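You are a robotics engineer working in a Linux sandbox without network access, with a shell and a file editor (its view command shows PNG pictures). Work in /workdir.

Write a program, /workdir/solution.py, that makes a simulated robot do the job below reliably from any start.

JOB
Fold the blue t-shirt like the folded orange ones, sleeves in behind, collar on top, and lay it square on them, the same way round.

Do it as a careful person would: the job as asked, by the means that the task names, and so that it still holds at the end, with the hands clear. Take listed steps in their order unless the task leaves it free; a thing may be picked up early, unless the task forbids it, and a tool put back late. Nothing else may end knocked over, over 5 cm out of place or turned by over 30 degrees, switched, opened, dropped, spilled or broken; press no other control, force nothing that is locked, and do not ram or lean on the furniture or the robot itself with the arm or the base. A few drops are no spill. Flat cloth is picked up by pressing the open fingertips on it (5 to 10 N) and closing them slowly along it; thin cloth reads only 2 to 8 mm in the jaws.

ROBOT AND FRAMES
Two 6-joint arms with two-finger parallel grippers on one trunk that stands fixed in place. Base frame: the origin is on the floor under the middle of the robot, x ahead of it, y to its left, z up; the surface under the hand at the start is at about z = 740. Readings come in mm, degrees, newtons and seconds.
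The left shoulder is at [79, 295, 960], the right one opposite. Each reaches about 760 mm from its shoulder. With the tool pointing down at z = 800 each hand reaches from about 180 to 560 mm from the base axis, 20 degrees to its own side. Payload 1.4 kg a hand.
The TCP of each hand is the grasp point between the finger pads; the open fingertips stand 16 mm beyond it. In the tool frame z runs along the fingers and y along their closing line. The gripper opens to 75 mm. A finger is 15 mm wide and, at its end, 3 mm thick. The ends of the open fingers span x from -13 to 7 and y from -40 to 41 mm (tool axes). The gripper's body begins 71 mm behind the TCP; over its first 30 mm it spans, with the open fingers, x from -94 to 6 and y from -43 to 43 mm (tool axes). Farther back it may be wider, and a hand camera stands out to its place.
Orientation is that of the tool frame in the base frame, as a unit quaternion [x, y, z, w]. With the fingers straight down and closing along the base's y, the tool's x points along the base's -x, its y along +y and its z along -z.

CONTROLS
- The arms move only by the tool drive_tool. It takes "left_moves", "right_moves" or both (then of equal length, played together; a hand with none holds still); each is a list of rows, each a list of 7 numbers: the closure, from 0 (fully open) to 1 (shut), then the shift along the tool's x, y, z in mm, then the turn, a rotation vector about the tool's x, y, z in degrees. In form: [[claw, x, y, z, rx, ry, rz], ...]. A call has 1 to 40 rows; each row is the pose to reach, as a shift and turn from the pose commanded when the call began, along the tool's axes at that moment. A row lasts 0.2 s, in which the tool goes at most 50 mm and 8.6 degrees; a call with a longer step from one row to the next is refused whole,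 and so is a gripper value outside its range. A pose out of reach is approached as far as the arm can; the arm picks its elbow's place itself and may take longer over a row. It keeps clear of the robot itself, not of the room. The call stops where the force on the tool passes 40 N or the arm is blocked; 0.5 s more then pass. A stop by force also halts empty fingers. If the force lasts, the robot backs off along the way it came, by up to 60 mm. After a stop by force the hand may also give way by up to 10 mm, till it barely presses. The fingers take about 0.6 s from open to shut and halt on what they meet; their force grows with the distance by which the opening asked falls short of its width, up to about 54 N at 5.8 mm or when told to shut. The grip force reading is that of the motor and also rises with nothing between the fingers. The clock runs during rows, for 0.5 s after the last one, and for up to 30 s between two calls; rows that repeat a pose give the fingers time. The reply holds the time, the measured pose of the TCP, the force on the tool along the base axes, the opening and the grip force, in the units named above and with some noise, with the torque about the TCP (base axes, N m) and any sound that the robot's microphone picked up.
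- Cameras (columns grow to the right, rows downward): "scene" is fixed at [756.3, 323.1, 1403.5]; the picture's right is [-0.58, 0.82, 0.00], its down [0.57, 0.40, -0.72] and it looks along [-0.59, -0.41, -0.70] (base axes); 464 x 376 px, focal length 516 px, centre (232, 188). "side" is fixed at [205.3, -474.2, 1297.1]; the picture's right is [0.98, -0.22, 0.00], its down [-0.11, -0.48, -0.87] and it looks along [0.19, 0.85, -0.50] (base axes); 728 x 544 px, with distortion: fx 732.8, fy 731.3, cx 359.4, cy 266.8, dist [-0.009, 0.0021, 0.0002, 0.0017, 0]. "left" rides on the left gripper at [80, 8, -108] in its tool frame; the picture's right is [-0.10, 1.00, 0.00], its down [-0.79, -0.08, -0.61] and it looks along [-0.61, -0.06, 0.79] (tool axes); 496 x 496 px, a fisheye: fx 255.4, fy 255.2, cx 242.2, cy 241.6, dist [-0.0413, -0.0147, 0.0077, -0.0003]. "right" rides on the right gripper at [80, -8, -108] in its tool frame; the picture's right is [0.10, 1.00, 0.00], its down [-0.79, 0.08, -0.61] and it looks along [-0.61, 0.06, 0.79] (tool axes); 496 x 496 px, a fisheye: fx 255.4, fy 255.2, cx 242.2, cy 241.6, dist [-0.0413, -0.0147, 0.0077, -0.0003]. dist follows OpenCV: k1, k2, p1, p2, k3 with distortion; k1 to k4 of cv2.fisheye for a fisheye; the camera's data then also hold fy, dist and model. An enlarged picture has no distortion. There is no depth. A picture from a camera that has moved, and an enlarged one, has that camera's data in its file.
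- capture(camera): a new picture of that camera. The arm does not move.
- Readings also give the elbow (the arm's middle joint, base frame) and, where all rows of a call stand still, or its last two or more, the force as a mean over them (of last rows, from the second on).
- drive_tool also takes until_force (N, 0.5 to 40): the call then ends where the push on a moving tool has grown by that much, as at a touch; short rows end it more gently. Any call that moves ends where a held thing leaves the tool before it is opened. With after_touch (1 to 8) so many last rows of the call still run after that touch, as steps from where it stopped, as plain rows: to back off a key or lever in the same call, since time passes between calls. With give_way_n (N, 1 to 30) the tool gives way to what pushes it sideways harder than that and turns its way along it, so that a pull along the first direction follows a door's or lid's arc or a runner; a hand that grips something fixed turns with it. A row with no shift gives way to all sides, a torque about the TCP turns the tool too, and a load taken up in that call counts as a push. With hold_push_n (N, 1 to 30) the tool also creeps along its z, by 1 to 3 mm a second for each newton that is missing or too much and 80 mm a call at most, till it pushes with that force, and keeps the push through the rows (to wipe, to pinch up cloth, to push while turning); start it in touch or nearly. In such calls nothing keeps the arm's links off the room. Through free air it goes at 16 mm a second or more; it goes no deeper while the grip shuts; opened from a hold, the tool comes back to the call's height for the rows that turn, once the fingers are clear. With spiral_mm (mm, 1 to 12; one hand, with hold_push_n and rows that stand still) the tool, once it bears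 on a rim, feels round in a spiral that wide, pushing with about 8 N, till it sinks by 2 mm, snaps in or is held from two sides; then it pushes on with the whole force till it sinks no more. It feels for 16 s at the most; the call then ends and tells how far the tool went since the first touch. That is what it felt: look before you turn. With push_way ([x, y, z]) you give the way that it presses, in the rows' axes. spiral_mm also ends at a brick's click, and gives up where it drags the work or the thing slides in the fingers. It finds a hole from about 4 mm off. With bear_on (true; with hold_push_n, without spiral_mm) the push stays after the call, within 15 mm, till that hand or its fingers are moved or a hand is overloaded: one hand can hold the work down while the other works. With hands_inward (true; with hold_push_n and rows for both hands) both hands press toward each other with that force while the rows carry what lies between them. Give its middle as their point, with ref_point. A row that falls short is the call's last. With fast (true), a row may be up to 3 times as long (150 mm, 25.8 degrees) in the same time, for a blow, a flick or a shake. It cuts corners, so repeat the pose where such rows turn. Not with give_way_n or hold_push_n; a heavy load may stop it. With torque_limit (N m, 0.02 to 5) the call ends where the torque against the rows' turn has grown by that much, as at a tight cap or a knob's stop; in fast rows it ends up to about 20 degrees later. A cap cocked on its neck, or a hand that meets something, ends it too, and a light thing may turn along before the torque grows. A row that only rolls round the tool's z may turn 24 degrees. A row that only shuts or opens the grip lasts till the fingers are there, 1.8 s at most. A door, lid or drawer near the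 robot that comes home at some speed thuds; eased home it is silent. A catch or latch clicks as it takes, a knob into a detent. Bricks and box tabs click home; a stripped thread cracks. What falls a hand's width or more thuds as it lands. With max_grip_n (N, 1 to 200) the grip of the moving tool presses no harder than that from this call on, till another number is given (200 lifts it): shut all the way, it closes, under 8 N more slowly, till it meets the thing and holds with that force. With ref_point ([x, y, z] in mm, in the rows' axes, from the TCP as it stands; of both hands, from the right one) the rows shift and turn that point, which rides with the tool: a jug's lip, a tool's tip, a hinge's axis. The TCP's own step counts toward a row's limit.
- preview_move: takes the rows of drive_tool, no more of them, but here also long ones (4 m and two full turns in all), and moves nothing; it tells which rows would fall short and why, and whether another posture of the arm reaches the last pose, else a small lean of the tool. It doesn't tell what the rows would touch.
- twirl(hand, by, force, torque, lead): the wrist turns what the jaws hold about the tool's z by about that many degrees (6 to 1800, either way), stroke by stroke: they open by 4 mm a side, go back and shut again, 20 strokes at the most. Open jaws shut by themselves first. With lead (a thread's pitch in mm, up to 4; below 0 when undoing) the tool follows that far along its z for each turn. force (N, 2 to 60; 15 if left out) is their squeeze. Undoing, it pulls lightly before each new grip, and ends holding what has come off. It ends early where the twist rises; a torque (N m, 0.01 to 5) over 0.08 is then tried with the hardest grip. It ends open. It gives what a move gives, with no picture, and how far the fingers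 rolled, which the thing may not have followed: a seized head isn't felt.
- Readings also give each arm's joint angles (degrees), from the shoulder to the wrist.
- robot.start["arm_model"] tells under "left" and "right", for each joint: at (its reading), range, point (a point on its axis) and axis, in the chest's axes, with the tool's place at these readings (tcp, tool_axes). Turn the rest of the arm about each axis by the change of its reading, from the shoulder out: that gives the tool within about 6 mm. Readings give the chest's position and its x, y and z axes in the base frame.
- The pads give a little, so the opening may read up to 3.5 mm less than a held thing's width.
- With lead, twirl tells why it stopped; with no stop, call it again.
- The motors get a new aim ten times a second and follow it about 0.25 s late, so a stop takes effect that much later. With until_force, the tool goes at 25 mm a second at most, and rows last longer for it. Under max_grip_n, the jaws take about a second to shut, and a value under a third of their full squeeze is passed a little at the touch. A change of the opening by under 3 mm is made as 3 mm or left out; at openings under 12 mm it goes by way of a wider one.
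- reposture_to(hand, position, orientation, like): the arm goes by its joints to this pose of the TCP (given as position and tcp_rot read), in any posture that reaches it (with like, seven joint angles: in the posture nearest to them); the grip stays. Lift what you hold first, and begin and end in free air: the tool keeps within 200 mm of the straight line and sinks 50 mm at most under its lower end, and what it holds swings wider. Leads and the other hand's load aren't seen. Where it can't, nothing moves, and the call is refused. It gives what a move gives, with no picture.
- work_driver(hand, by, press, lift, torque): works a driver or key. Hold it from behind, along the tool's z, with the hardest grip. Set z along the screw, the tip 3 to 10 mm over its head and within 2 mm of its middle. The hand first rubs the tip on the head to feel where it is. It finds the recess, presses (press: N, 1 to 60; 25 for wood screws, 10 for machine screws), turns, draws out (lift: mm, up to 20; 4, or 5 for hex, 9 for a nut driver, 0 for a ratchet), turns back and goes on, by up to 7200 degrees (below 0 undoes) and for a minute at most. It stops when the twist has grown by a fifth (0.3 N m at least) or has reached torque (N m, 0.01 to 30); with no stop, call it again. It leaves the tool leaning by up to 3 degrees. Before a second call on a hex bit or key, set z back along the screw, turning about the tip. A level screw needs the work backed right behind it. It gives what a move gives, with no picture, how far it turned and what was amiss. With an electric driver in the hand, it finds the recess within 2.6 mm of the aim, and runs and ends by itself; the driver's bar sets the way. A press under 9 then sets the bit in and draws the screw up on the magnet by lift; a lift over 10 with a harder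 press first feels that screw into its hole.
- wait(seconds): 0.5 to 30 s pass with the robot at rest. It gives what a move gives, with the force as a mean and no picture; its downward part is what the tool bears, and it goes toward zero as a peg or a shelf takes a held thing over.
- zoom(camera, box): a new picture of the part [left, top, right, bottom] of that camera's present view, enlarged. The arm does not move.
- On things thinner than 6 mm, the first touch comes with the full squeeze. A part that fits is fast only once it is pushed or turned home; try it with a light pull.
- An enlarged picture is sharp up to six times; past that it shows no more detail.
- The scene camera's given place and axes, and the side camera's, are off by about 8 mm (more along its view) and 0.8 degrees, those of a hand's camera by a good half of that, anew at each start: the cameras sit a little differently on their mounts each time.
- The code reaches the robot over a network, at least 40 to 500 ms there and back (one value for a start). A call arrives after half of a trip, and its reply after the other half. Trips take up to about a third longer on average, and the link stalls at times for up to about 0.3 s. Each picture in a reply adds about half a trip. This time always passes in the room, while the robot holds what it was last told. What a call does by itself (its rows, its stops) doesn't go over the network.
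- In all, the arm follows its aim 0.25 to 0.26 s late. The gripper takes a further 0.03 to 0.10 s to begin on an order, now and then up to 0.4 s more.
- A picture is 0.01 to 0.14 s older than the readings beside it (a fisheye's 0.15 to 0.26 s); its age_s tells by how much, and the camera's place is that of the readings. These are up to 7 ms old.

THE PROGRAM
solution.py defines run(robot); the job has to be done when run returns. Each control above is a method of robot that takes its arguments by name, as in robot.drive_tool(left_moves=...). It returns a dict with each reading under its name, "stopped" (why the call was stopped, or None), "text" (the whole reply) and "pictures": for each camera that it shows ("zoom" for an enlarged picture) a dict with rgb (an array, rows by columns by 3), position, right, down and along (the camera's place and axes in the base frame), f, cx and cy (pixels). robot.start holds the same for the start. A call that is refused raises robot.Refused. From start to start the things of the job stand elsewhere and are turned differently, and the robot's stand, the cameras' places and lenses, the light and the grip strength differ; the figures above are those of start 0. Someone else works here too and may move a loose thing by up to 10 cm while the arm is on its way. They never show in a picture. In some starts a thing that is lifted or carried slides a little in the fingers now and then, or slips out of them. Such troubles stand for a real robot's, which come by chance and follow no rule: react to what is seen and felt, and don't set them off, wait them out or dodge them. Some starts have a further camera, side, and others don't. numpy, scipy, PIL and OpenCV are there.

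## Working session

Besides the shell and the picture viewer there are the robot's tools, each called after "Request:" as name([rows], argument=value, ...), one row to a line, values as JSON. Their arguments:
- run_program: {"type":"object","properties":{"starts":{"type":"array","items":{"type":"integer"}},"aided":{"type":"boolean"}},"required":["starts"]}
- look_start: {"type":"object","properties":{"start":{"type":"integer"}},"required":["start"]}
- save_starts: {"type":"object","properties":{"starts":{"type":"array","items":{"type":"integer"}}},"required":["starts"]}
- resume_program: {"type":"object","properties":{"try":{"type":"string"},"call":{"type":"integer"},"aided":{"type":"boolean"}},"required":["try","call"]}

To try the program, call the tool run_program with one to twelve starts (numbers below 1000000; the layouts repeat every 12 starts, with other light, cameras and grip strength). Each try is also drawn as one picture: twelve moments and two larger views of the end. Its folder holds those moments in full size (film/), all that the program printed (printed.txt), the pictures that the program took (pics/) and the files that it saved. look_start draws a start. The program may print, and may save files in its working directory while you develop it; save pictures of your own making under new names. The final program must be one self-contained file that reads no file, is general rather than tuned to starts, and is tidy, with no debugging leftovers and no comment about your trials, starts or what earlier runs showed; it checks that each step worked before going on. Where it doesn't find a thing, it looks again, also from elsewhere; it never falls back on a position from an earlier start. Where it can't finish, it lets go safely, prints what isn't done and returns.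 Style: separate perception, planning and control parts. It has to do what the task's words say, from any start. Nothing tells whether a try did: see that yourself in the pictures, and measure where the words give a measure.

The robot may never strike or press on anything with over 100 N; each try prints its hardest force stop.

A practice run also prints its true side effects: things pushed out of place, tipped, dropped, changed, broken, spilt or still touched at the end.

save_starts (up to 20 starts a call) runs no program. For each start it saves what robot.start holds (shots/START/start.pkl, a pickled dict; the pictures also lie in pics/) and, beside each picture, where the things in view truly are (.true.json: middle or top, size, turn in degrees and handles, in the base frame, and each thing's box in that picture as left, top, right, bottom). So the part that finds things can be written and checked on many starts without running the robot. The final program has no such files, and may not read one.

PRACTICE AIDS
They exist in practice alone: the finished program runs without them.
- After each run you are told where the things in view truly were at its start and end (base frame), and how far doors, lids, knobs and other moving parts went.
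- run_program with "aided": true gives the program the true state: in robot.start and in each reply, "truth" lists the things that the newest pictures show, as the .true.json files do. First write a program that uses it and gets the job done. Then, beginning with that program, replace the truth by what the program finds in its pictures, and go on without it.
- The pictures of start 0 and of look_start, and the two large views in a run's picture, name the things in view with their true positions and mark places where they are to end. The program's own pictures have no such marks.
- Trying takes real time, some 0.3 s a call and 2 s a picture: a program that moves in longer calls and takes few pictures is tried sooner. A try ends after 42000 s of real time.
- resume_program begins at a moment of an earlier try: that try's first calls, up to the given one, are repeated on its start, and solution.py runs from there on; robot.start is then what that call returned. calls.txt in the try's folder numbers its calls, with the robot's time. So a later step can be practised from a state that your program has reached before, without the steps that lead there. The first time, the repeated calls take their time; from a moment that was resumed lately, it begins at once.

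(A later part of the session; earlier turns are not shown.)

```bash
cd /workdir && wc -l src/*.py && cat src/a_base.py src/d_plan.py
```

```text
  175 src/a_base.py
  293 src/b_vision.py
  104 src/c_survey.py
  107 src/c_tshirt.py
  257 src/d_plan.py
  187 src/e_legs.py
  347 src/f_steps.py
   97 src/g_control.py
  241 src/h_job.py
 1808 total
"""Fold the blue t-shirt like the orange ones and lay it square on their pile."""
import contextlib
import functools
import itertools
from dataclasses import dataclass, replace

import cv2
import numpy as np
from scipy import ndimage, sparse
from scipy.optimize import least_squares
from scipy.sparse.linalg import spsolve
from scipy.spatial.transform import Rotation

# Lengths are in mm and angles in degrees, in the base frame, unless said otherwise.
HANDS = ("left", "right")
SIDE = {"left": 1.0, "right": -1.0}
OTHER = {"left": "right", "right": "left"}
TABLE_Z = 740.0


class Failure(Exception):
    """A step of the job could not be done."""


# ======================================================================================
# Geometry and the arm's kinematics
# ======================================================================================

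def unit(v):
    v = np.asarray(v, float)
    return v / np.maximum(np.linalg.norm(v, axis=-1, keepdims=True), 1e-9)


def norm(v):
    return np.linalg.norm(v, axis=-1)


def heading(angle):
    return np.stack([np.cos(np.radians(angle)), np.sin(np.radians(angle))], -1)


def bearing(v):
    v = np.asarray(v)
    return np.degrees(np.arctan2(v[..., 1], v[..., 0]))


def wrap(angle, period=360.0):
    return (angle + period / 2) % period - period / 2


def left_of(v):
    return np.stack([-v[..., 1], v[..., 0]], -1)


def at_height(xy, height):
    """The points that lie `height` above the table at xy."""
    xy = np.asarray(xy, float)
    return np.stack(np.broadcast_arrays(xy[..., 0], xy[..., 1], TABLE_Z + height), -1)


def rot_about(axis, angle):
    i, j = (axis + 1) % 3, (axis + 2) % 3
    matrix = np.zeros(np.shape(angle) + (3, 3))
    matrix[..., axis, axis] = 1.0
    matrix[..., i, i] = matrix[..., j, j] = np.cos(np.radians(angle))
    matrix[..., j, i] = np.sin(np.radians(angle))
    matrix[..., i, j] = -matrix[..., j, i]
    return matrix


rot_x, rot_y, rot_z = (functools.partial(rot_about, axis) for axis in range(3))


def rot_vector(vector):
    return cv2.Rodrigues(np.radians(np.asarray(vector, float)))[0]


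def turn_between(first, second):
    """Rotation vector from one orientation to another, in the axes of the first."""
    return Rotation.from_matrix(first.T @ second).as_rotvec(degrees=True)


TOOL_DOWN = np.diag([-1.0, 1.0, -1.0])
FINGERTIP, OPENING = 16.0, 75.0
LINKS = np.array([[20.0, 0, 0], [0, 0, 264.0], [245.0, 0, 60.0], [0, 0, -74.0], [44.0, 0, 166.3 + FINGERTIP]])
JOINT_LOW = np.array([-148.0, -88.0, 33.0, -88.0, 2.0, -118.0])
JOINT_HIGH = np.array([173.0, 118.0, 175.0, 88.0, 178.0, 118.0])
JOINT_STIFFNESS = np.array([80.0, 80.0, 80.0, 10.0, 10.0, 10.0])  # N m per radian

# A hand's pose is six numbers: the fingertips' place, then `yaw`, `tilt` and `lean`. The fingers
# slope by `tilt` toward `yaw` and close across it; with no `lean` both tips are equally high.
YAW, TILT, LEAN = 3, 4, 5


def shoulder(hand):
    return np.array([60.0, 300.0 * SIDE[hand], 960.0])


def axes_of(pose):
    return rot_z(pose[..., YAW]) @ rot_x(pose[..., LEAN]) @ rot_y(-pose[..., TILT]) @ TOOL_DOWN


def outward(hand, places):
    return bearing(np.asarray(places)[..., :2] - shoulder(hand)[:2])


def natural_yaw(hand, place, yaw, limit=180.0):
    """The yaw, give or take full turns, that is nearest to the way the arm points, and at most `limit` off it."""
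    return outward(hand, place) + np.clip(wrap(yaw - outward(hand, place)), -limit, limit)


def pose_at(hand, q):
    tip, axes = tool_frame(hand, q)
    yaw, lean, tilt = Rotation.from_matrix(axes @ TOOL_DOWN).as_euler("ZXY", degrees=True)
    return np.r_[tip, natural_yaw(hand, tip, yaw), -tilt, lean]


def arm_chain(hand, q):
    """Places of shoulder, elbow, forearm end, wrist and fingertips, and the axes of the links that end there."""
    q = np.moveaxis(q, -1, 0)
    axes = [rot_z(-SIDE[hand] * q[0])]
    for angle in (q[1], q[2] - 90, q[3] - 90):
        axes.append(axes[-1] @ rot_y(angle))
    axes.append(axes[-1] @ rot_x(SIDE[hand] * (q[4] - 90)) @ rot_z(SIDE[hand] * q[5]) @ TOOL_DOWN)
    axes = np.stack(axes, -3)
    return shoulder(hand) + np.cumsum((axes @ LINKS[..., None])[..., 0], -2), axes


def tool_frame(hand, q):
    points, axes = arm_chain(hand, q)
    return points[..., -1, :], axes[..., -1, :, :]


def joints_for(hand, pose):
    """Joint angles that give these poses; where the arm is too short, its elbow is overstretched."""
    axes = axes_of(pose)
    wrist = pose[..., :3] - axes @ LINKS[4] - shoulder(hand)
    azimuth = bearing(wrist)
    m = rot_z(-azimuth) @ axes @ TOOL_DOWN
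    pitch = np.arctan2(m[..., 0, 2], m[..., 2, 2])
    out = norm(wrist[..., :2]) - LINKS[0, 0] - LINKS[3, 2] * np.sin(pitch)
    up = wrist[..., 2] - LINKS[3, 2] * np.cos(pitch)
    upper_arm, forearm = norm(LINKS[1:3])
    cosine = (out ** 2 + up ** 2 - upper_arm ** 2 - forearm ** 2) / (2 * upper_arm * forearm)
    bend = np.arccos(np.clip(cosine, -1, 0.99)) - np.clip(2 * (cosine - 0.99), 0, 1.5)
    lean = np.arctan2(out, up) - np.arctan2(forearm * np.sin(bend), upper_arm + forearm * np.cos(bend))
    elbow = bend + np.arctan2(LINKS[2, 2], LINKS[2, 0])
    swing, roll = -np.arcsin(np.clip(m[..., 1, 2], -1, 1)), np.arctan2(m[..., 1, 0], m[..., 1, 1])
    q = np.degrees(np.stack([-np.radians(azimuth), lean, elbow, pitch - lean - elbow, swing, roll], -1))
    return wrap(q * [SIDE[hand], 1, 1, 1, SIDE[hand], SIDE[hand]] + [0, 0, 0, 180, 90, 0])


def joint_margins(q):
    """How many degrees each joint keeps from its ends, and the elbow from being stretched."""
    return np.minimum(q - JOINT_LOW, JOINT_HIGH - q)


def bent_joints(hand, q, offsets):
    """Where the links stand when the motors read q: off by `offsets` and sagging a little."""
    points, _ = arm_chain(hand, q)
    out = (points - shoulder(hand))[:, :2] @ heading(-SIDE[hand] * q[0])
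    wrist_load = out[3:].mean()
    sag = [0.0, 0.5e-3 * (out[1] + 2 * wrist_load - 3 * out[0]),
           0.7e-3 * (wrist_load - out[1]), 2.0e-3 * (wrist_load - out[2]), 0.0, 0.0]
    return q + offsets + sag


def yielding(hand, q, push):
    """By how much the soft joints must be overdriven for the fingertips to push down with `push` (N)."""
    points, axes = arm_chain(hand, q)
    pitch = axes[..., 0, :, 1]
    turns = np.stack([0 * pitch, pitch, pitch, pitch, SIDE[hand] * axes[..., 3, :, 0],
                      -SIDE[hand] * axes[..., 4, :, 2]], -2)
    levers = points[..., 4:, :] - points[..., [0, 0, 1, 2, 3, 3], :]
    return np.degrees((np.cross(levers, [0, 0, -push]) * turns).sum(-1) / 1000.0 / JOINT_STIFFNESS)


# ======================================================================================
# Planning: where the arms can be, and routes for both of them
# ======================================================================================

SHELF_LOW, SHELF_HIGH = np.array([-200.0, -437.0, 600.0]), np.array([163.0, 437.0, 862.0])
MAST, MAST_RADIUS, UPPER_ARM_RADIUS = np.array([-40.0, 0.0]), 27.0, 48.0
# Balls that wrap an arm: the link that carries each, its place from that link's end, and its radius.
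BALLS = np.array([[1, 0, 0, 0, 51], [2, -200, 0, -8, 34], [2, -155, -10, -3, 32], [2, -101, -5, 4, 27],
                  [2, -51, -11, -1, 27], [2, 12, -10, -3, 42], [3, 2, 3, -7, 38], [3, 64, 5, -1, 42],
                  [4, -10, 42, -76, 20], [4, -10, -51, -68, 16], [4, -88, 35, -84, 12], [4, -88, -52, -78, 12],
                  [4, -40, 0, -121, 30], [4, 33, 0, -123, 12], [4, 83, 8, -130, 18],
                  [4, -2, 35, -15, 12], [4, -7, -34, -18, 14]], float)
ABOVE_FINGERS = slice(0, -2)
PINCH_FORCE = 7.0


class Unreachable(Failure):
    """The arms cannot go where a plan wants them."""


def arm_balls(hand, q):
    points, axes = arm_chain(hand, q)
    links, places = BALLS[:, 0].astype(int), BALLS[:, 1:4] * [1, SIDE[hand], 1]
    return points[..., links, :] + (axes[..., links, :, :] @ places[..., None])[..., 0]


def body_gap(hand, balls):
    """How far an arm keeps from the shelf that carries it, from the mast and from its own upper arm."""
    shelf = norm(np.maximum(np.maximum(SHELF_LOW - balls, balls - SHELF_HIGH), 0))
    gaps = np.minimum(shelf, norm(balls[..., :2] - MAST) - MAST_RADIUS)
    out, way = balls - shoulder(hand), balls[..., :1, :] - shoulder(hand)
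    share = np.clip((out * way).sum(-1) / (way * way).sum(-1), -0.4, 1)
    own = np.where(BALLS[:, 0] > 2, norm(out - share[..., None] * way) - UPPER_ARM_RADIUS, np.inf)
    return (np.minimum(gaps, own) - BALLS[:, 4]).min(-1)


def arms_gap(left, right):
    squares = ((left ** 2).sum(-1)[..., :, None] + (right ** 2).sum(-1)[..., None, :]
               - 2 * left @ np.swapaxes(right, -1, -2))
    return (np.sqrt(np.maximum(squares, 0)) - BALLS[:, 4:] - BALLS[:, 4]).min((-1, -2))


def lean_share(height):
    """How much of a slope may go into leaning: none for a pinch, little near the table."""
    return np.clip(height / 120, 0.3, 1.0) if height else 0.0


def sloping(hand, points, yaws, slopes, share):
    """Poses whose fingers slope away from the shoulder."""
    off = np.radians(outward(hand, points) - yaws)
    tilts = slopes * (np.cos(off) if share else 1.0)
    return np.stack(np.broadcast_arrays(*np.moveaxis(points, -1, 0), yaws, tilts, share * slopes * np.sin(off)), -1)


@dataclass
class Stance:
    """Poses of a hand at one place, with what each costs and the balls round the arm."""
    poses: np.ndarray
    costs: np.ndarray
    balls: np.ndarray


class Space:
    """Tells how much room the arms have: in their joints, from the robot, the table and the pile."""

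    def __init__(self, calibration):
        self.calibration = calibration
        self.pile = None

    def room(self, hand, poses, push=0.0):
        """Margins of one arm, scaled so that 0 is just enough and 5 is ample, and the balls round it."""
        joints = joints_for(hand, poses)
        readings = joints - self.calibration.errors[hand][:6]
        if push:
            joints = readings = readings + yielding(hand, joints, push)
        balls = arm_balls(hand, (joints + readings) / 2)
        below = balls[..., 2] - TABLE_Z + 8 * push
        if self.pile:
            below = np.minimum(below, np.maximum(below - PILE_HEIGHT, self.pile.outside(balls)))
        gaps = [(body_gap(hand, arm_balls(hand, readings)) - 4) / 2,
                ((below - BALLS[:, 4])[..., ABOVE_FINGERS].min(-1) - 4) / 2]
        return np.concatenate([joint_margins(readings) - 2, np.stack(gaps, -1)], -1), balls

    def margins(self, poses):
        """All margins for poses of both hands, which stand side by side in the last axis but one."""
        (left, left_balls), (right, right_balls) = (self.room(hand, poses[..., i, :]) for i, hand in enumerate(HANDS))
        return np.concatenate([left, right, (arms_gap(left_balls, right_balls)[..., None] - 6) / 2.5], -1)

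    def ground(self, place):
        return PILE_HEIGHT if self.pile and self.pile.outside(place) < 5 else 0.0

    def settle(self, hand, place, height, yaw):
        """The pose at this place and yaw that slopes just enough to leave the arm room."""
        slopes = np.arange(0.0, 86.0, 5.0)
        poses = sloping(hand, at_height(place, height), natural_yaw(hand, place, yaw), slopes, lean_share(height))
        return poses[np.argmax(np.minimum(self.room(hand, poses)[0].min(-1), 9) - slopes / 30)]

    def stance(self, hand, place, closing, play, wish=None, slide=(0.0, 0.0)):
        """The ways to pinch at `place`, closing within `play` of `closing`; a yaw near `wish` costs less."""
        senses, turns, tilts = (a.ravel() for a in np.meshgrid([-90, 90], np.linspace(-play, play, 2 * (play // 10) + 1),
                                                               np.arange(0, 46, 5.0)))
        ground = self.ground(place)
        poses = sloping(hand, at_height(place, ground), natural_yaw(hand, place, closing + senses + turns), 0, 0)
        poses[:, TILT] = tilts
        (free, balls), (pressed, _) = self.room(hand, poses), self.room(hand, poses, PINCH_FORCE)
        least = np.minimum(free, pressed).min(-1)
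        if any(slide):
            least = np.minimum(least, self.room(hand, poses - np.r_[slide, 0, 0, 0, 0])[0].min(-1))
        if self.pile and not ground:
            least = np.minimum(least, (self.pile.outside(balls[:, -2:]).min(-1) - 14) / 2)
        costs = tilts / 45 + (turns / (play + 10)) ** 2 + np.maximum(6 - least, 0) / 4
        if wish is not None:
            costs += np.maximum(abs(wrap(poses[:, YAW] - wish)) - play, 0) / 40
        good = np.nonzero(least > 1.5)[0]
        good = good[np.argsort(costs[good])[:30]]
        return Stance(poses[good], costs[good], balls[good])

    def together(self, places, closings, play, wishes=(None, None), slide=(0.0, 0.0)):
        """The cost and the poses of the best way for both hands to pinch at once; no poses if there is none."""
        left, right = (self.stance(*asked, play, wish, slide) for *asked, wish in zip(HANDS, places, closings, wishes))
        gaps = arms_gap(left.balls[:, None], right.balls)
        costs = np.where(gaps > 7, left.costs[:, None] + right.costs + np.maximum(25 - gaps, 0) / 12, np.inf)
        if not np.isfinite(costs).any():
            return np.inf, None
        i, j = np.unravel_index(costs.argmin(), costs.shape)
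        return costs[i, j], {"left": left.poses[i], "right": right.poses[j]}


class Reach:
    """A table of the room that each arm has at one height, by place and yaw."""

    GRID, STEP = Grid((-210, -1020), (840, 1050), 30.0), 15.0

    def __init__(self, space, height):
        self.tables = {}
        slopes = (0.0, 15.0, 30.0, 45.0) if height < 100 else (40.0, 60.0, 80.0)
        yaws = np.arange(0.0, 360.0 + self.STEP, self.STEP)
        for hand in HANDS:
            near = abs(norm(self.GRID.points - shoulder(hand)[:2]) - 460) < 330
            points = at_height(self.GRID.points[near], height)[:, None]
            self.tables[hand] = table = np.full((*self.GRID.shape, len(yaws)), -30.0)
            for slope in slopes:
                poses = sloping(hand, points, yaws, slope, lean_share(height))
                table[near] = np.maximum(table[near], space.room(hand, poses, 0.0 if height else PINCH_FORCE)[0].min(-1))

    def cost(self, hand, places, *yaws):
        """Nothing where the arm has ample room at one of these yaws, and much where it has none."""
        cells = np.moveaxis(self.GRID.to_cells(places), -1, 0)[::-1]
        margin = np.max([ndimage.map_coordinates(self.tables[hand], np.broadcast_arrays(*cells, yaw % 360 / self.STEP),
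                                                 order=1, mode="nearest") for yaw in yaws], 0)
        return np.maximum(6 - margin, 0) / 5 + 1.5 * np.clip(2.5 - margin, 0, 12)


ROW_SECONDS, TURN_SPEED = 0.2, 100.0


def lifted(pose, by):
    return pose + [0, 0, by, 0, 0, 0]


def placed(pose, place, height):
    return np.r_[at_height(place, height), pose[3:]]


@dataclass
class Row:
    """Both hands' poses, openings and downward pushes at the end of one row of the drive."""
    poses: np.ndarray
    widths: np.ndarray
    pushes: np.ndarray


class Route:
    """A path of both hands, put together leg by leg; `rows` bends it to where the arms can be."""

    def __init__(self, space, start):
        self.space = space
        self.wish, self.slack, self.legs = [start.poses], [np.zeros((2, 6))], []
        self.widths, self.pushes = start.widths.copy(), np.zeros(2)

    def end(self, hand):
        return self.wish[-1][HANDS.index(hand)]

    def jaws(self, hands, width, push=0.0):
        """The opening and the push for the legs that follow."""
        for hand in hands:
            self.widths[HANDS.index(hand)], self.pushes[HANDS.index(hand)] = width, push

    def move(self, goals, speed=300.0, exact=False):
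        """Straight to `goals`, in one row at least; the turn of the tools may give unless `exact`."""
        start = self.wish[-1]
        goal = np.array([goals.get(hand, self.end(hand)) for hand in HANDS])
        count = int(max(norm(goal[:, :3] - start[:, :3]).max() / 40, abs(goal - start)[:, 3:].max() / 12)) + 1
        for poses in np.linspace(start, goal, count + 1)[1:]:
            self.wish.append(poses)
            self.slack.append(np.array([self._slack(pose, width, exact and hand in goals)
                                        for hand, pose, width in zip(HANDS, poses, self.widths)]))
        self.legs.append((len(self.wish) - 1 - count, len(self.wish), speed, self.widths.copy(), self.pushes.copy()))

    def shift(self, hands, by, speed=300.0, exact=False):
        self.move({hand: self.end(hand) + np.r_[by, 0, 0, 0] for hand in hands}, speed, exact)

    def pause(self, rows):
        for _ in range(rows):
            self.legs.append((len(self.wish) - 1, len(self.wish), 1.0, self.widths.copy(), self.pushes.copy()))

    @staticmethod
    def _slack(pose, width, exact):
        """How far a pose may stray: a hand that holds cloth keeps its place, a low one its level."""
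        if exact:
            return np.zeros(6)
        aloft = np.clip((pose[2] - TABLE_Z - 20) / 120, 0, 1)
        shift = 30.0 * max(aloft - 0.6, 0) / 0.4 if width > 0 else 0.0
        return np.array([shift, shift, shift / 2, 6 + 9 * aloft, 8 + 14 * aloft, 0.5 + 20 * aloft])

    def _bend(self):
        """The poses nearest to the wished ones that leave the arms room, changing smoothly."""
        wish, slack = np.array(self.wish), np.array(self.slack)
        count = len(wish)
        steps = sparse.kron(sparse.diags([1.0, -1.0], [0, 1], (count - 1, count)), sparse.eye(12))
        steps = steps @ sparse.diags((slack / [8, 8, 8, 5, 5, 5]).ravel())
        keep = sparse.eye(12 * count) + steps.T @ steps
        probes = np.r_[np.zeros((1, 12)), 0.01 * np.eye(12)].reshape(13, 1, 2, 6)
        x, best = np.zeros_like(wish), (-np.inf, wish)
        for attempt in range(24):
            margins = self.space.margins(wish + slack * (x + probes))
            least = margins[0][slack.any((1, 2))].min(initial=9.0)
            best = max(best, (least, wish + slack * x), key=lambda found: found[0])
            if least > 3.5 or (attempt > 9 and best[0] > 1.5):
                break
            wants = 1.5 * np.logaddexp(0, 5 - margins)
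            slopes = np.moveaxis(wants[1:] - wants[0], 0, -1) / 0.01
            blocks = np.swapaxes(slopes, 1, 2) @ slopes
            curvature = keep + sparse.bsr_matrix((blocks, np.arange(count), np.arange(count + 1)))
            step = spsolve(curvature.tocsc(), keep @ x.ravel() + (slopes * wants[0][..., None]).sum(1).ravel())
            x -= np.clip(step.reshape(x.shape), -0.8, 0.8) * (1.0 if attempt < 6 else 0.5)
        return best

    def possible(self):
        return self._bend()[0] > 0.5

    def rows(self):
        least, poses = self._bend()
        if least < 0:
            raise Unreachable("the arms have no room for this move")
        rows = []
        for first, end, speed, widths, pushes in self.legs:
            leg = poses[first:end]
            steps = np.diff(leg, axis=0)
            seconds = np.maximum(norm(steps[..., :3]) / speed, norm(steps[..., 3:]) / TURN_SPEED).max(-1, initial=1e-6)
            clock = np.r_[0.0, np.cumsum(seconds)]
            for moment in np.linspace(0, clock[-1], int(clock[-1] / ROW_SECONDS) + 2)[1:]:
                pose = [np.interp(moment, clock, track) for track in leg.reshape(-1, 12).T]
                rows.append(Row(np.reshape(pose, (2, 6)), widths, pushes))
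        return rows
```

```bash
cd /workdir && cat src/e_legs.py src/g_control.py
```

```text
# ======================================================================================
# Planning: the legs of looking, pinching, carrying and letting go
# ======================================================================================

QUICK, BRISK, GENTLE, CREEP = 470.0, 235.0, 120.0, 47.0  # mm per second
WIDE, NARROW = 75.0, 55.0  # openings for pinching a corner and a fold
GRIP = NARROW / 2  # cloth that a pinch takes up on either side
FOLDED_LENGTH = 241.0
HALF_HANG = FOLDED_LENGTH - GRIP
SWEEP = [(25, -15, 80, 85, 90, 0), (5, -10, 85, 80, 70, 35), (10, 30, 60, 72, 90, -35), (-10, 15, 95, 55, 110, 0),
         (-60, -14, 85, 85, 90, -15), (35, 5, 85, 78, 100, 20)]  # joint angles from which to see the whole table


def survey_pose(hand, target):
    """High up and tipped so that the hand's camera has a clear view of the table toward `target`."""
    turn = min(-SIDE[hand] * outward(hand, target), 34.0)
    return pose_at(hand, np.array([turn, -16.0, 85.0, 85.0, 90.0, 0.0]))


def overlook_pose(space, hand, target):
    """The pose from which the hand's camera sees all round `target` clear of the fingers, and most steeply."""
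    way = outward(hand, target)
    radii, heights, tilts = (a.ravel() for a in np.meshgrid(np.arange(150, 620, 25), np.arange(180, 470, 40),
                                                            np.arange(0, 61, 10)))
    poses = sloping(hand, at_height(shoulder(hand)[:2] + radii[:, None] * heading(way), heights), way, tilts, 0)
    (seat, lens), axes = space.calibration.mounts[hand], axes_of(poses)
    lenses = (poses[:, :3] + axes @ seat)[:, None]
    rays = at_height(Rectangle(target, way, 350, 350).corners(), PILE_HEIGHT) - lenses
    seen = rays @ axes @ lens
    down = np.degrees(np.arctan2(seen[..., 1], seen[..., 2]))
    at_shelf = lenses + rays * (SHELF_HIGH[2] - lenses[..., 2:]) / rays[..., 2:]
    behind_shelf = np.minimum(SHELF_HIGH - at_shelf, at_shelf - SHELF_LOW)[..., :2].min(-1)
    costs = (np.maximum(abs(down + 28) - 20, 0).max(1) + 10 * unit(rays.mean(1))[:, 2]
             + np.maximum(behind_shelf, 0).max(1) / 4 + np.maximum(6 - space.room(hand, poses)[0].min(-1), 0) ** 2)
    return poses[costs.argmin()]


@dataclass
class Span:
    """The line between the hands, or many such: its middle, the way it faces, its length and the hands' yaws on it."""
    middle: np.ndarray
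    angle: float
    gap: float
    yaws: tuple = (0.0, 0.0)
    limit: float = 105.0  # how far a hand's yaw follows the line, from the way its arm points

    @classmethod
    def between(cls, left, right):
        return cls((left + right) / 2, bearing(left - right) - 90, norm(left - right))

    @classmethod
    def held_by(cls, poses):
        span = cls.between(*(poses[hand][:2] for hand in HANDS))
        return replace(span, yaws=tuple(poses[hand][YAW] - span.angle for hand in HANDS))

    def place(self, hand, ahead=0.0):
        out = heading(self.angle)
        return self.middle + ahead * out + SIDE[hand] * self.gap / 2 * left_of(out)

    def moved(self, ahead=0.0, wider=0.0):
        return replace(self, middle=self.middle + ahead * heading(self.angle), gap=self.gap + wider)

    def pick(self, index):
        return replace(self, middle=self.middle[index], angle=self.angle[index])

    def poses(self, space, height):
        return {hand: space.settle(hand, self.place(hand), height,
                                   natural_yaw(hand, self.place(hand), self.angle + yaw, self.limit))
                for hand, yaw in zip(HANDS, self.yaws)}


def withdrawn(hand, pose, rise):
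    """Higher by `rise`, and nearer to the shoulder if the arm is stretched."""
    out = pose[:2] - shoulder(hand)[:2]
    return pose + np.r_[-unit(out) * np.clip(norm(out) - 480, 0, rise), rise, 0, 0, 0]


def add_pinch(route, poses, width, slide=(0.0, 0.0), hover=100.0):
    """Down onto the cloth with open jaws, press, and shut, sliding by `slide` to end at the poses."""
    slide = np.r_[slide, 0, 0, 0, 0]
    starts = {hand: pose - slide for hand, pose in poses.items()}
    route.jaws(poses, width)
    route.move({hand: lifted(pose, hover) for hand, pose in starts.items()}, QUICK)
    route.move({hand: lifted(pose, 30) for hand, pose in starts.items()}, BRISK)
    route.move(starts, CREEP, exact=True)
    for share in (0.5, 1.0):
        route.jaws(poses, width, share * PINCH_FORCE)
        route.pause(1)
    for step in range(5):
        route.jaws(poses, width * (1 - step / 4), PINCH_FORCE + 0.5 * (step % 2))
        route.move({hand: pose + slide * min(step + 1, 4) / 4 for hand, pose in starts.items()}, exact=True)
    route.pause(1)
    route.jaws(poses, 0.0)


def add_pinches(route, poses, width, slide=(0.0, 0.0)):
    """Both hands pinch: at once where there is room for it, else the one that reaches over the other first."""
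    if arms_gap(*(route.space.room(hand, poses[hand])[1] for hand in HANDS)) > 50:
        return add_pinch(route, poses, width, slide)
    near, far = sorted(HANDS, key=lambda hand: poses[hand][0])
    aside = poses[near] + [-10, 120 * SIDE[near], 0, 0, 0, 0]
    route.jaws(HANDS, width)
    route.move({near: lifted(aside, 130), far: lifted(poses[far], 150)}, QUICK)
    route.move({near: lifted(aside, 60), far: lifted(poses[far], 100)}, BRISK)
    add_pinch(route, {far: poses[far]}, width, slide)
    add_pinch(route, {near: poses[near]}, width, slide, 45.0)


def add_carry(route, span, height, speed):
    """Lift what both hands have pinched and bring it to `span`, turning it on the way."""
    route.shift(HANDS, [0, 0, 80], BRISK)
    first, last = {hand: route.end(hand) for hand in HANDS}, span.poses(route.space, height)
    start, low = Span.held_by(first), first["left"][2] - TABLE_Z
    for share in np.linspace(0, 1, 6)[1:]:
        now = Span(start.middle + share * (span.middle - start.middle),
                   start.angle + share * wrap(span.angle - start.angle), start.gap + min(3 * share, 1) * (span.gap - start.gap))
        poses = {hand: route.space.settle(hand, now.place(hand), low + (height - low) * min(1.5 * share, 1),
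                                          first[hand][YAW] + share * (last[hand][YAW] - first[hand][YAW]))
                 for hand in HANDS}
        for hand, pose in poses.items():
            pose[TILT] += max(first[hand][TILT] - pose[TILT], 0) * (1 - share ** 2)
        route.move(poses, speed)


def add_shakes(route, span, height, count=2):
    here = span.poses(route.space, height)
    for ahead in (55, -55) * count:
        route.move({hand: placed(here[hand], span.place(hand, ahead), height) for hand in HANDS}, 600.0)


def add_lay(route, span, travel, hang, rest):
    """Let the hanging cloth's end touch down `travel` ahead of `span`, draw it out from there and let go."""
    way = np.sign(travel)
    route.move(span.moved(travel).poses(route.space, hang + 40), 1.5 * BRISK)
    route.pause(2)
    for ahead, height, speed in ((travel, hang, 200), (travel - 80 * way, hang - 50, 200), (55 * way, 50, 215), (0, rest, GENTLE)):
        route.move(span.moved(ahead).poses(route.space, height), speed)
    add_release(route, HANDS, -way * heading(span.angle))


def add_tuck(route, span, way):
    """Raise the pinched fold toward the body, which lies `way` of it, till the wing hangs; then lay it on the wing."""
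    for ahead, height, speed in ((23, 75, BRISK), (73, 140, BRISK), (148, 170, BRISK), (148, 170, 0), (148, 130, BRISK),
                                 (48, 48, 190), (-2, 10, GENTLE)):
        if speed:
            route.move(span.moved(way * ahead, 6).poses(route.space, height), speed)
        else:
            route.pause(2)
    add_release(route, HANDS, -way * heading(span.angle))


def add_halving(route, lay):
    """Lift the strip by its middle and lay it down doubled."""
    add_carry(route, lay.span.moved(lay.travel), HALF_HANG + 40, BRISK)
    add_lay(route, lay.span, lay.travel, HALF_HANG, 15)


def add_tow(route, hand, stops):
    """Draw the pinched edge through `stops`, each a place, a height and the way in which the edge then leads."""
    yaw = route.end(hand)[YAW] - stops[0][2]
    for place, height, way in stops[1:]:
        route.move({hand: route.space.settle(hand, place, height, natural_yaw(hand, place, yaw + way, 105))}, 140.0)
    add_release(route, [hand], heading(stops[-1][2]))


def add_release(route, hands, away, width=40.0, sweep=35.0):
    """Open so that the inner finger stays put, and stroke the held edge down with it."""
    for opening, slide in ((0.0, width / 4), (width / 2, width / 4), (width, 0.0)):
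        route.jaws(hands, opening)
        route.shift(hands, np.r_[slide * away, 0])
    route.shift(hands, np.r_[sweep * away, 0], 2 * CREEP)
    route.shift(hands, [0, 0, 30], BRISK)
    route.move({hand: withdrawn(hand, route.end(hand), 60) for hand in hands}, 1.5 * BRISK)


def add_lowering(route, hand, lay):
    """One hand, alone with the hanging shirt, draws it down onto the table."""
    route.jaws([OTHER[hand]], OPENING)
    route.move({OTHER[hand]: survey_pose(OTHER[hand], shoulder(OTHER[hand])[:2] + heading(15 * SIDE[OTHER[hand]]))}, QUICK)
    span = replace(lay.span, gap=150.0)
    for share, height, speed in ((0.6, 480, BRISK), (0.8, 420, BRISK), (0.2, 60, BRISK), (0.1, 25, GENTLE)):
        place = span.place(hand, share * lay.travel)
        route.move({hand: route.space.settle(hand, place, height, natural_yaw(hand, place, route.end(hand)[YAW], 45))}, speed)
    route.jaws([hand], OPENING)
    route.pause(2)


# ======================================================================================
# Control: the arms and their cameras
# ======================================================================================

MAX_ROWS, MAX_CALL_TURN, PLAIN_SHIFT, PLAIN_TURN = 40, 160.0, 49.5, 8.5


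class Stopped(Failure):
    """A move did not run to its end."""


class Arms:
    """Plays rows of true poses on the robot, and takes pictures with the hands' cameras."""

    def __init__(self, robot, calibration):
        self.robot, self.calibration = robot, calibration
        self.space = Space(calibration)
        self.reply = robot.start
        self.aims = [self._read_frame(hand) for hand in HANDS]
        self.take_bearings()

    def _read_frame(self, hand):
        return (np.array(self.reply[hand + "_position"], float),
                Rotation.from_quat(self.reply[hand + "_tcp_rot"]).as_matrix())

    def _read_joints(self, hand):
        return np.delete(np.array(self.reply[hand + "_joint angles"], float), 2)

    def pose(self, hand):
        return self.calibration.true_pose(hand, self._read_joints(hand))

    def opening(self, hand):
        return self.reply[hand + "_grip_width"]

    def holds_cloth(self, hand):
        return 1.2 < self.opening(hand) < 16

    def take_bearings(self):
        """Go on from where the hands truly are."""
        widths = np.array([min(self.opening(hand), OPENING) for hand in HANDS])
        self.row = Row(np.array([self.pose(hand) for hand in HANDS]), widths * (widths > 16), np.zeros(2))

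    def picture(self, hand, box=None):
        if box is None:
            data = self.robot.capture(camera=hand)["pictures"][hand]
        else:
            data = self.robot.zoom(camera=hand, box=box)["pictures"]["zoom"]
        return self.calibration.locate(Picture(hand, data, self._read_joints(hand)))

    @contextlib.contextmanager
    def route(self):
        """A route from where the hands are, to be filled with legs; it is played as the block ends."""
        route = Route(self.space, self.row)
        yield route
        self.play(route.rows())

    def open_jaws(self):
        self.reply = self.robot.drive_tool(left_moves=[[0.0] * 7] * 3, right_moves=[[0.0] * 7] * 3)
        self.take_bearings()

    def _aims(self, row):
        """The TCP frames to command so that the soft arms truly stand and push as the row says."""
        aims = []
        for hand, pose, push in zip(HANDS, row.poses, row.pushes):
            joints = joints_for(hand, pose)
            tip, axes = tool_frame(hand, self.calibration.readings_for(hand, joints) + yielding(hand, joints, push))
            aims.append((tip - FINGERTIP * axes[:, 2], axes))
        return aims

    def play(self, rows):
        while rows:
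            moves, aims, fast = ([], []), self.aims, False
            for row in rows[:MAX_ROWS]:
                ahead = self._aims(row)
                turns = [turn_between(old[1], new[1]) for old, new in zip(self.aims, ahead)]
                if norm(np.array(turns)).max() > MAX_CALL_TURN:
                    break
                for i, (place, axes) in enumerate(ahead):
                    origin, frame = self.aims[i]
                    fast |= norm(place - aims[i][0]) > PLAIN_SHIFT or norm(turn_between(aims[i][1], axes)) > PLAIN_TURN
                    moves[i].append(np.r_[1 - row.widths[i] / OPENING, frame.T @ (place - origin), turns[i]].tolist())
                aims = ahead
            self._drive(moves, bool(fast), aims, rows[len(moves[0]) - 1])
            rows = rows[len(moves[0]):]

    def _drive(self, moves, fast, aims, last):
        preview = self.robot.preview_move(left_moves=moves[0], right_moves=moves[1])["text"]
        if "fall short" in preview:
            raise Unreachable(preview)
        self.reply = self.robot.drive_tool(left_moves=moves[0], right_moves=moves[1], fast=fast)
        self.aims, self.row = aims, last
        if self.reply["stopped"] or "out of reach" in self.reply["text"]:
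            self.aims = [self._read_frame(hand) for hand in HANDS]
            self.take_bearings()
            raise Stopped(self.reply["stopped"] or "a hand fell short")
```

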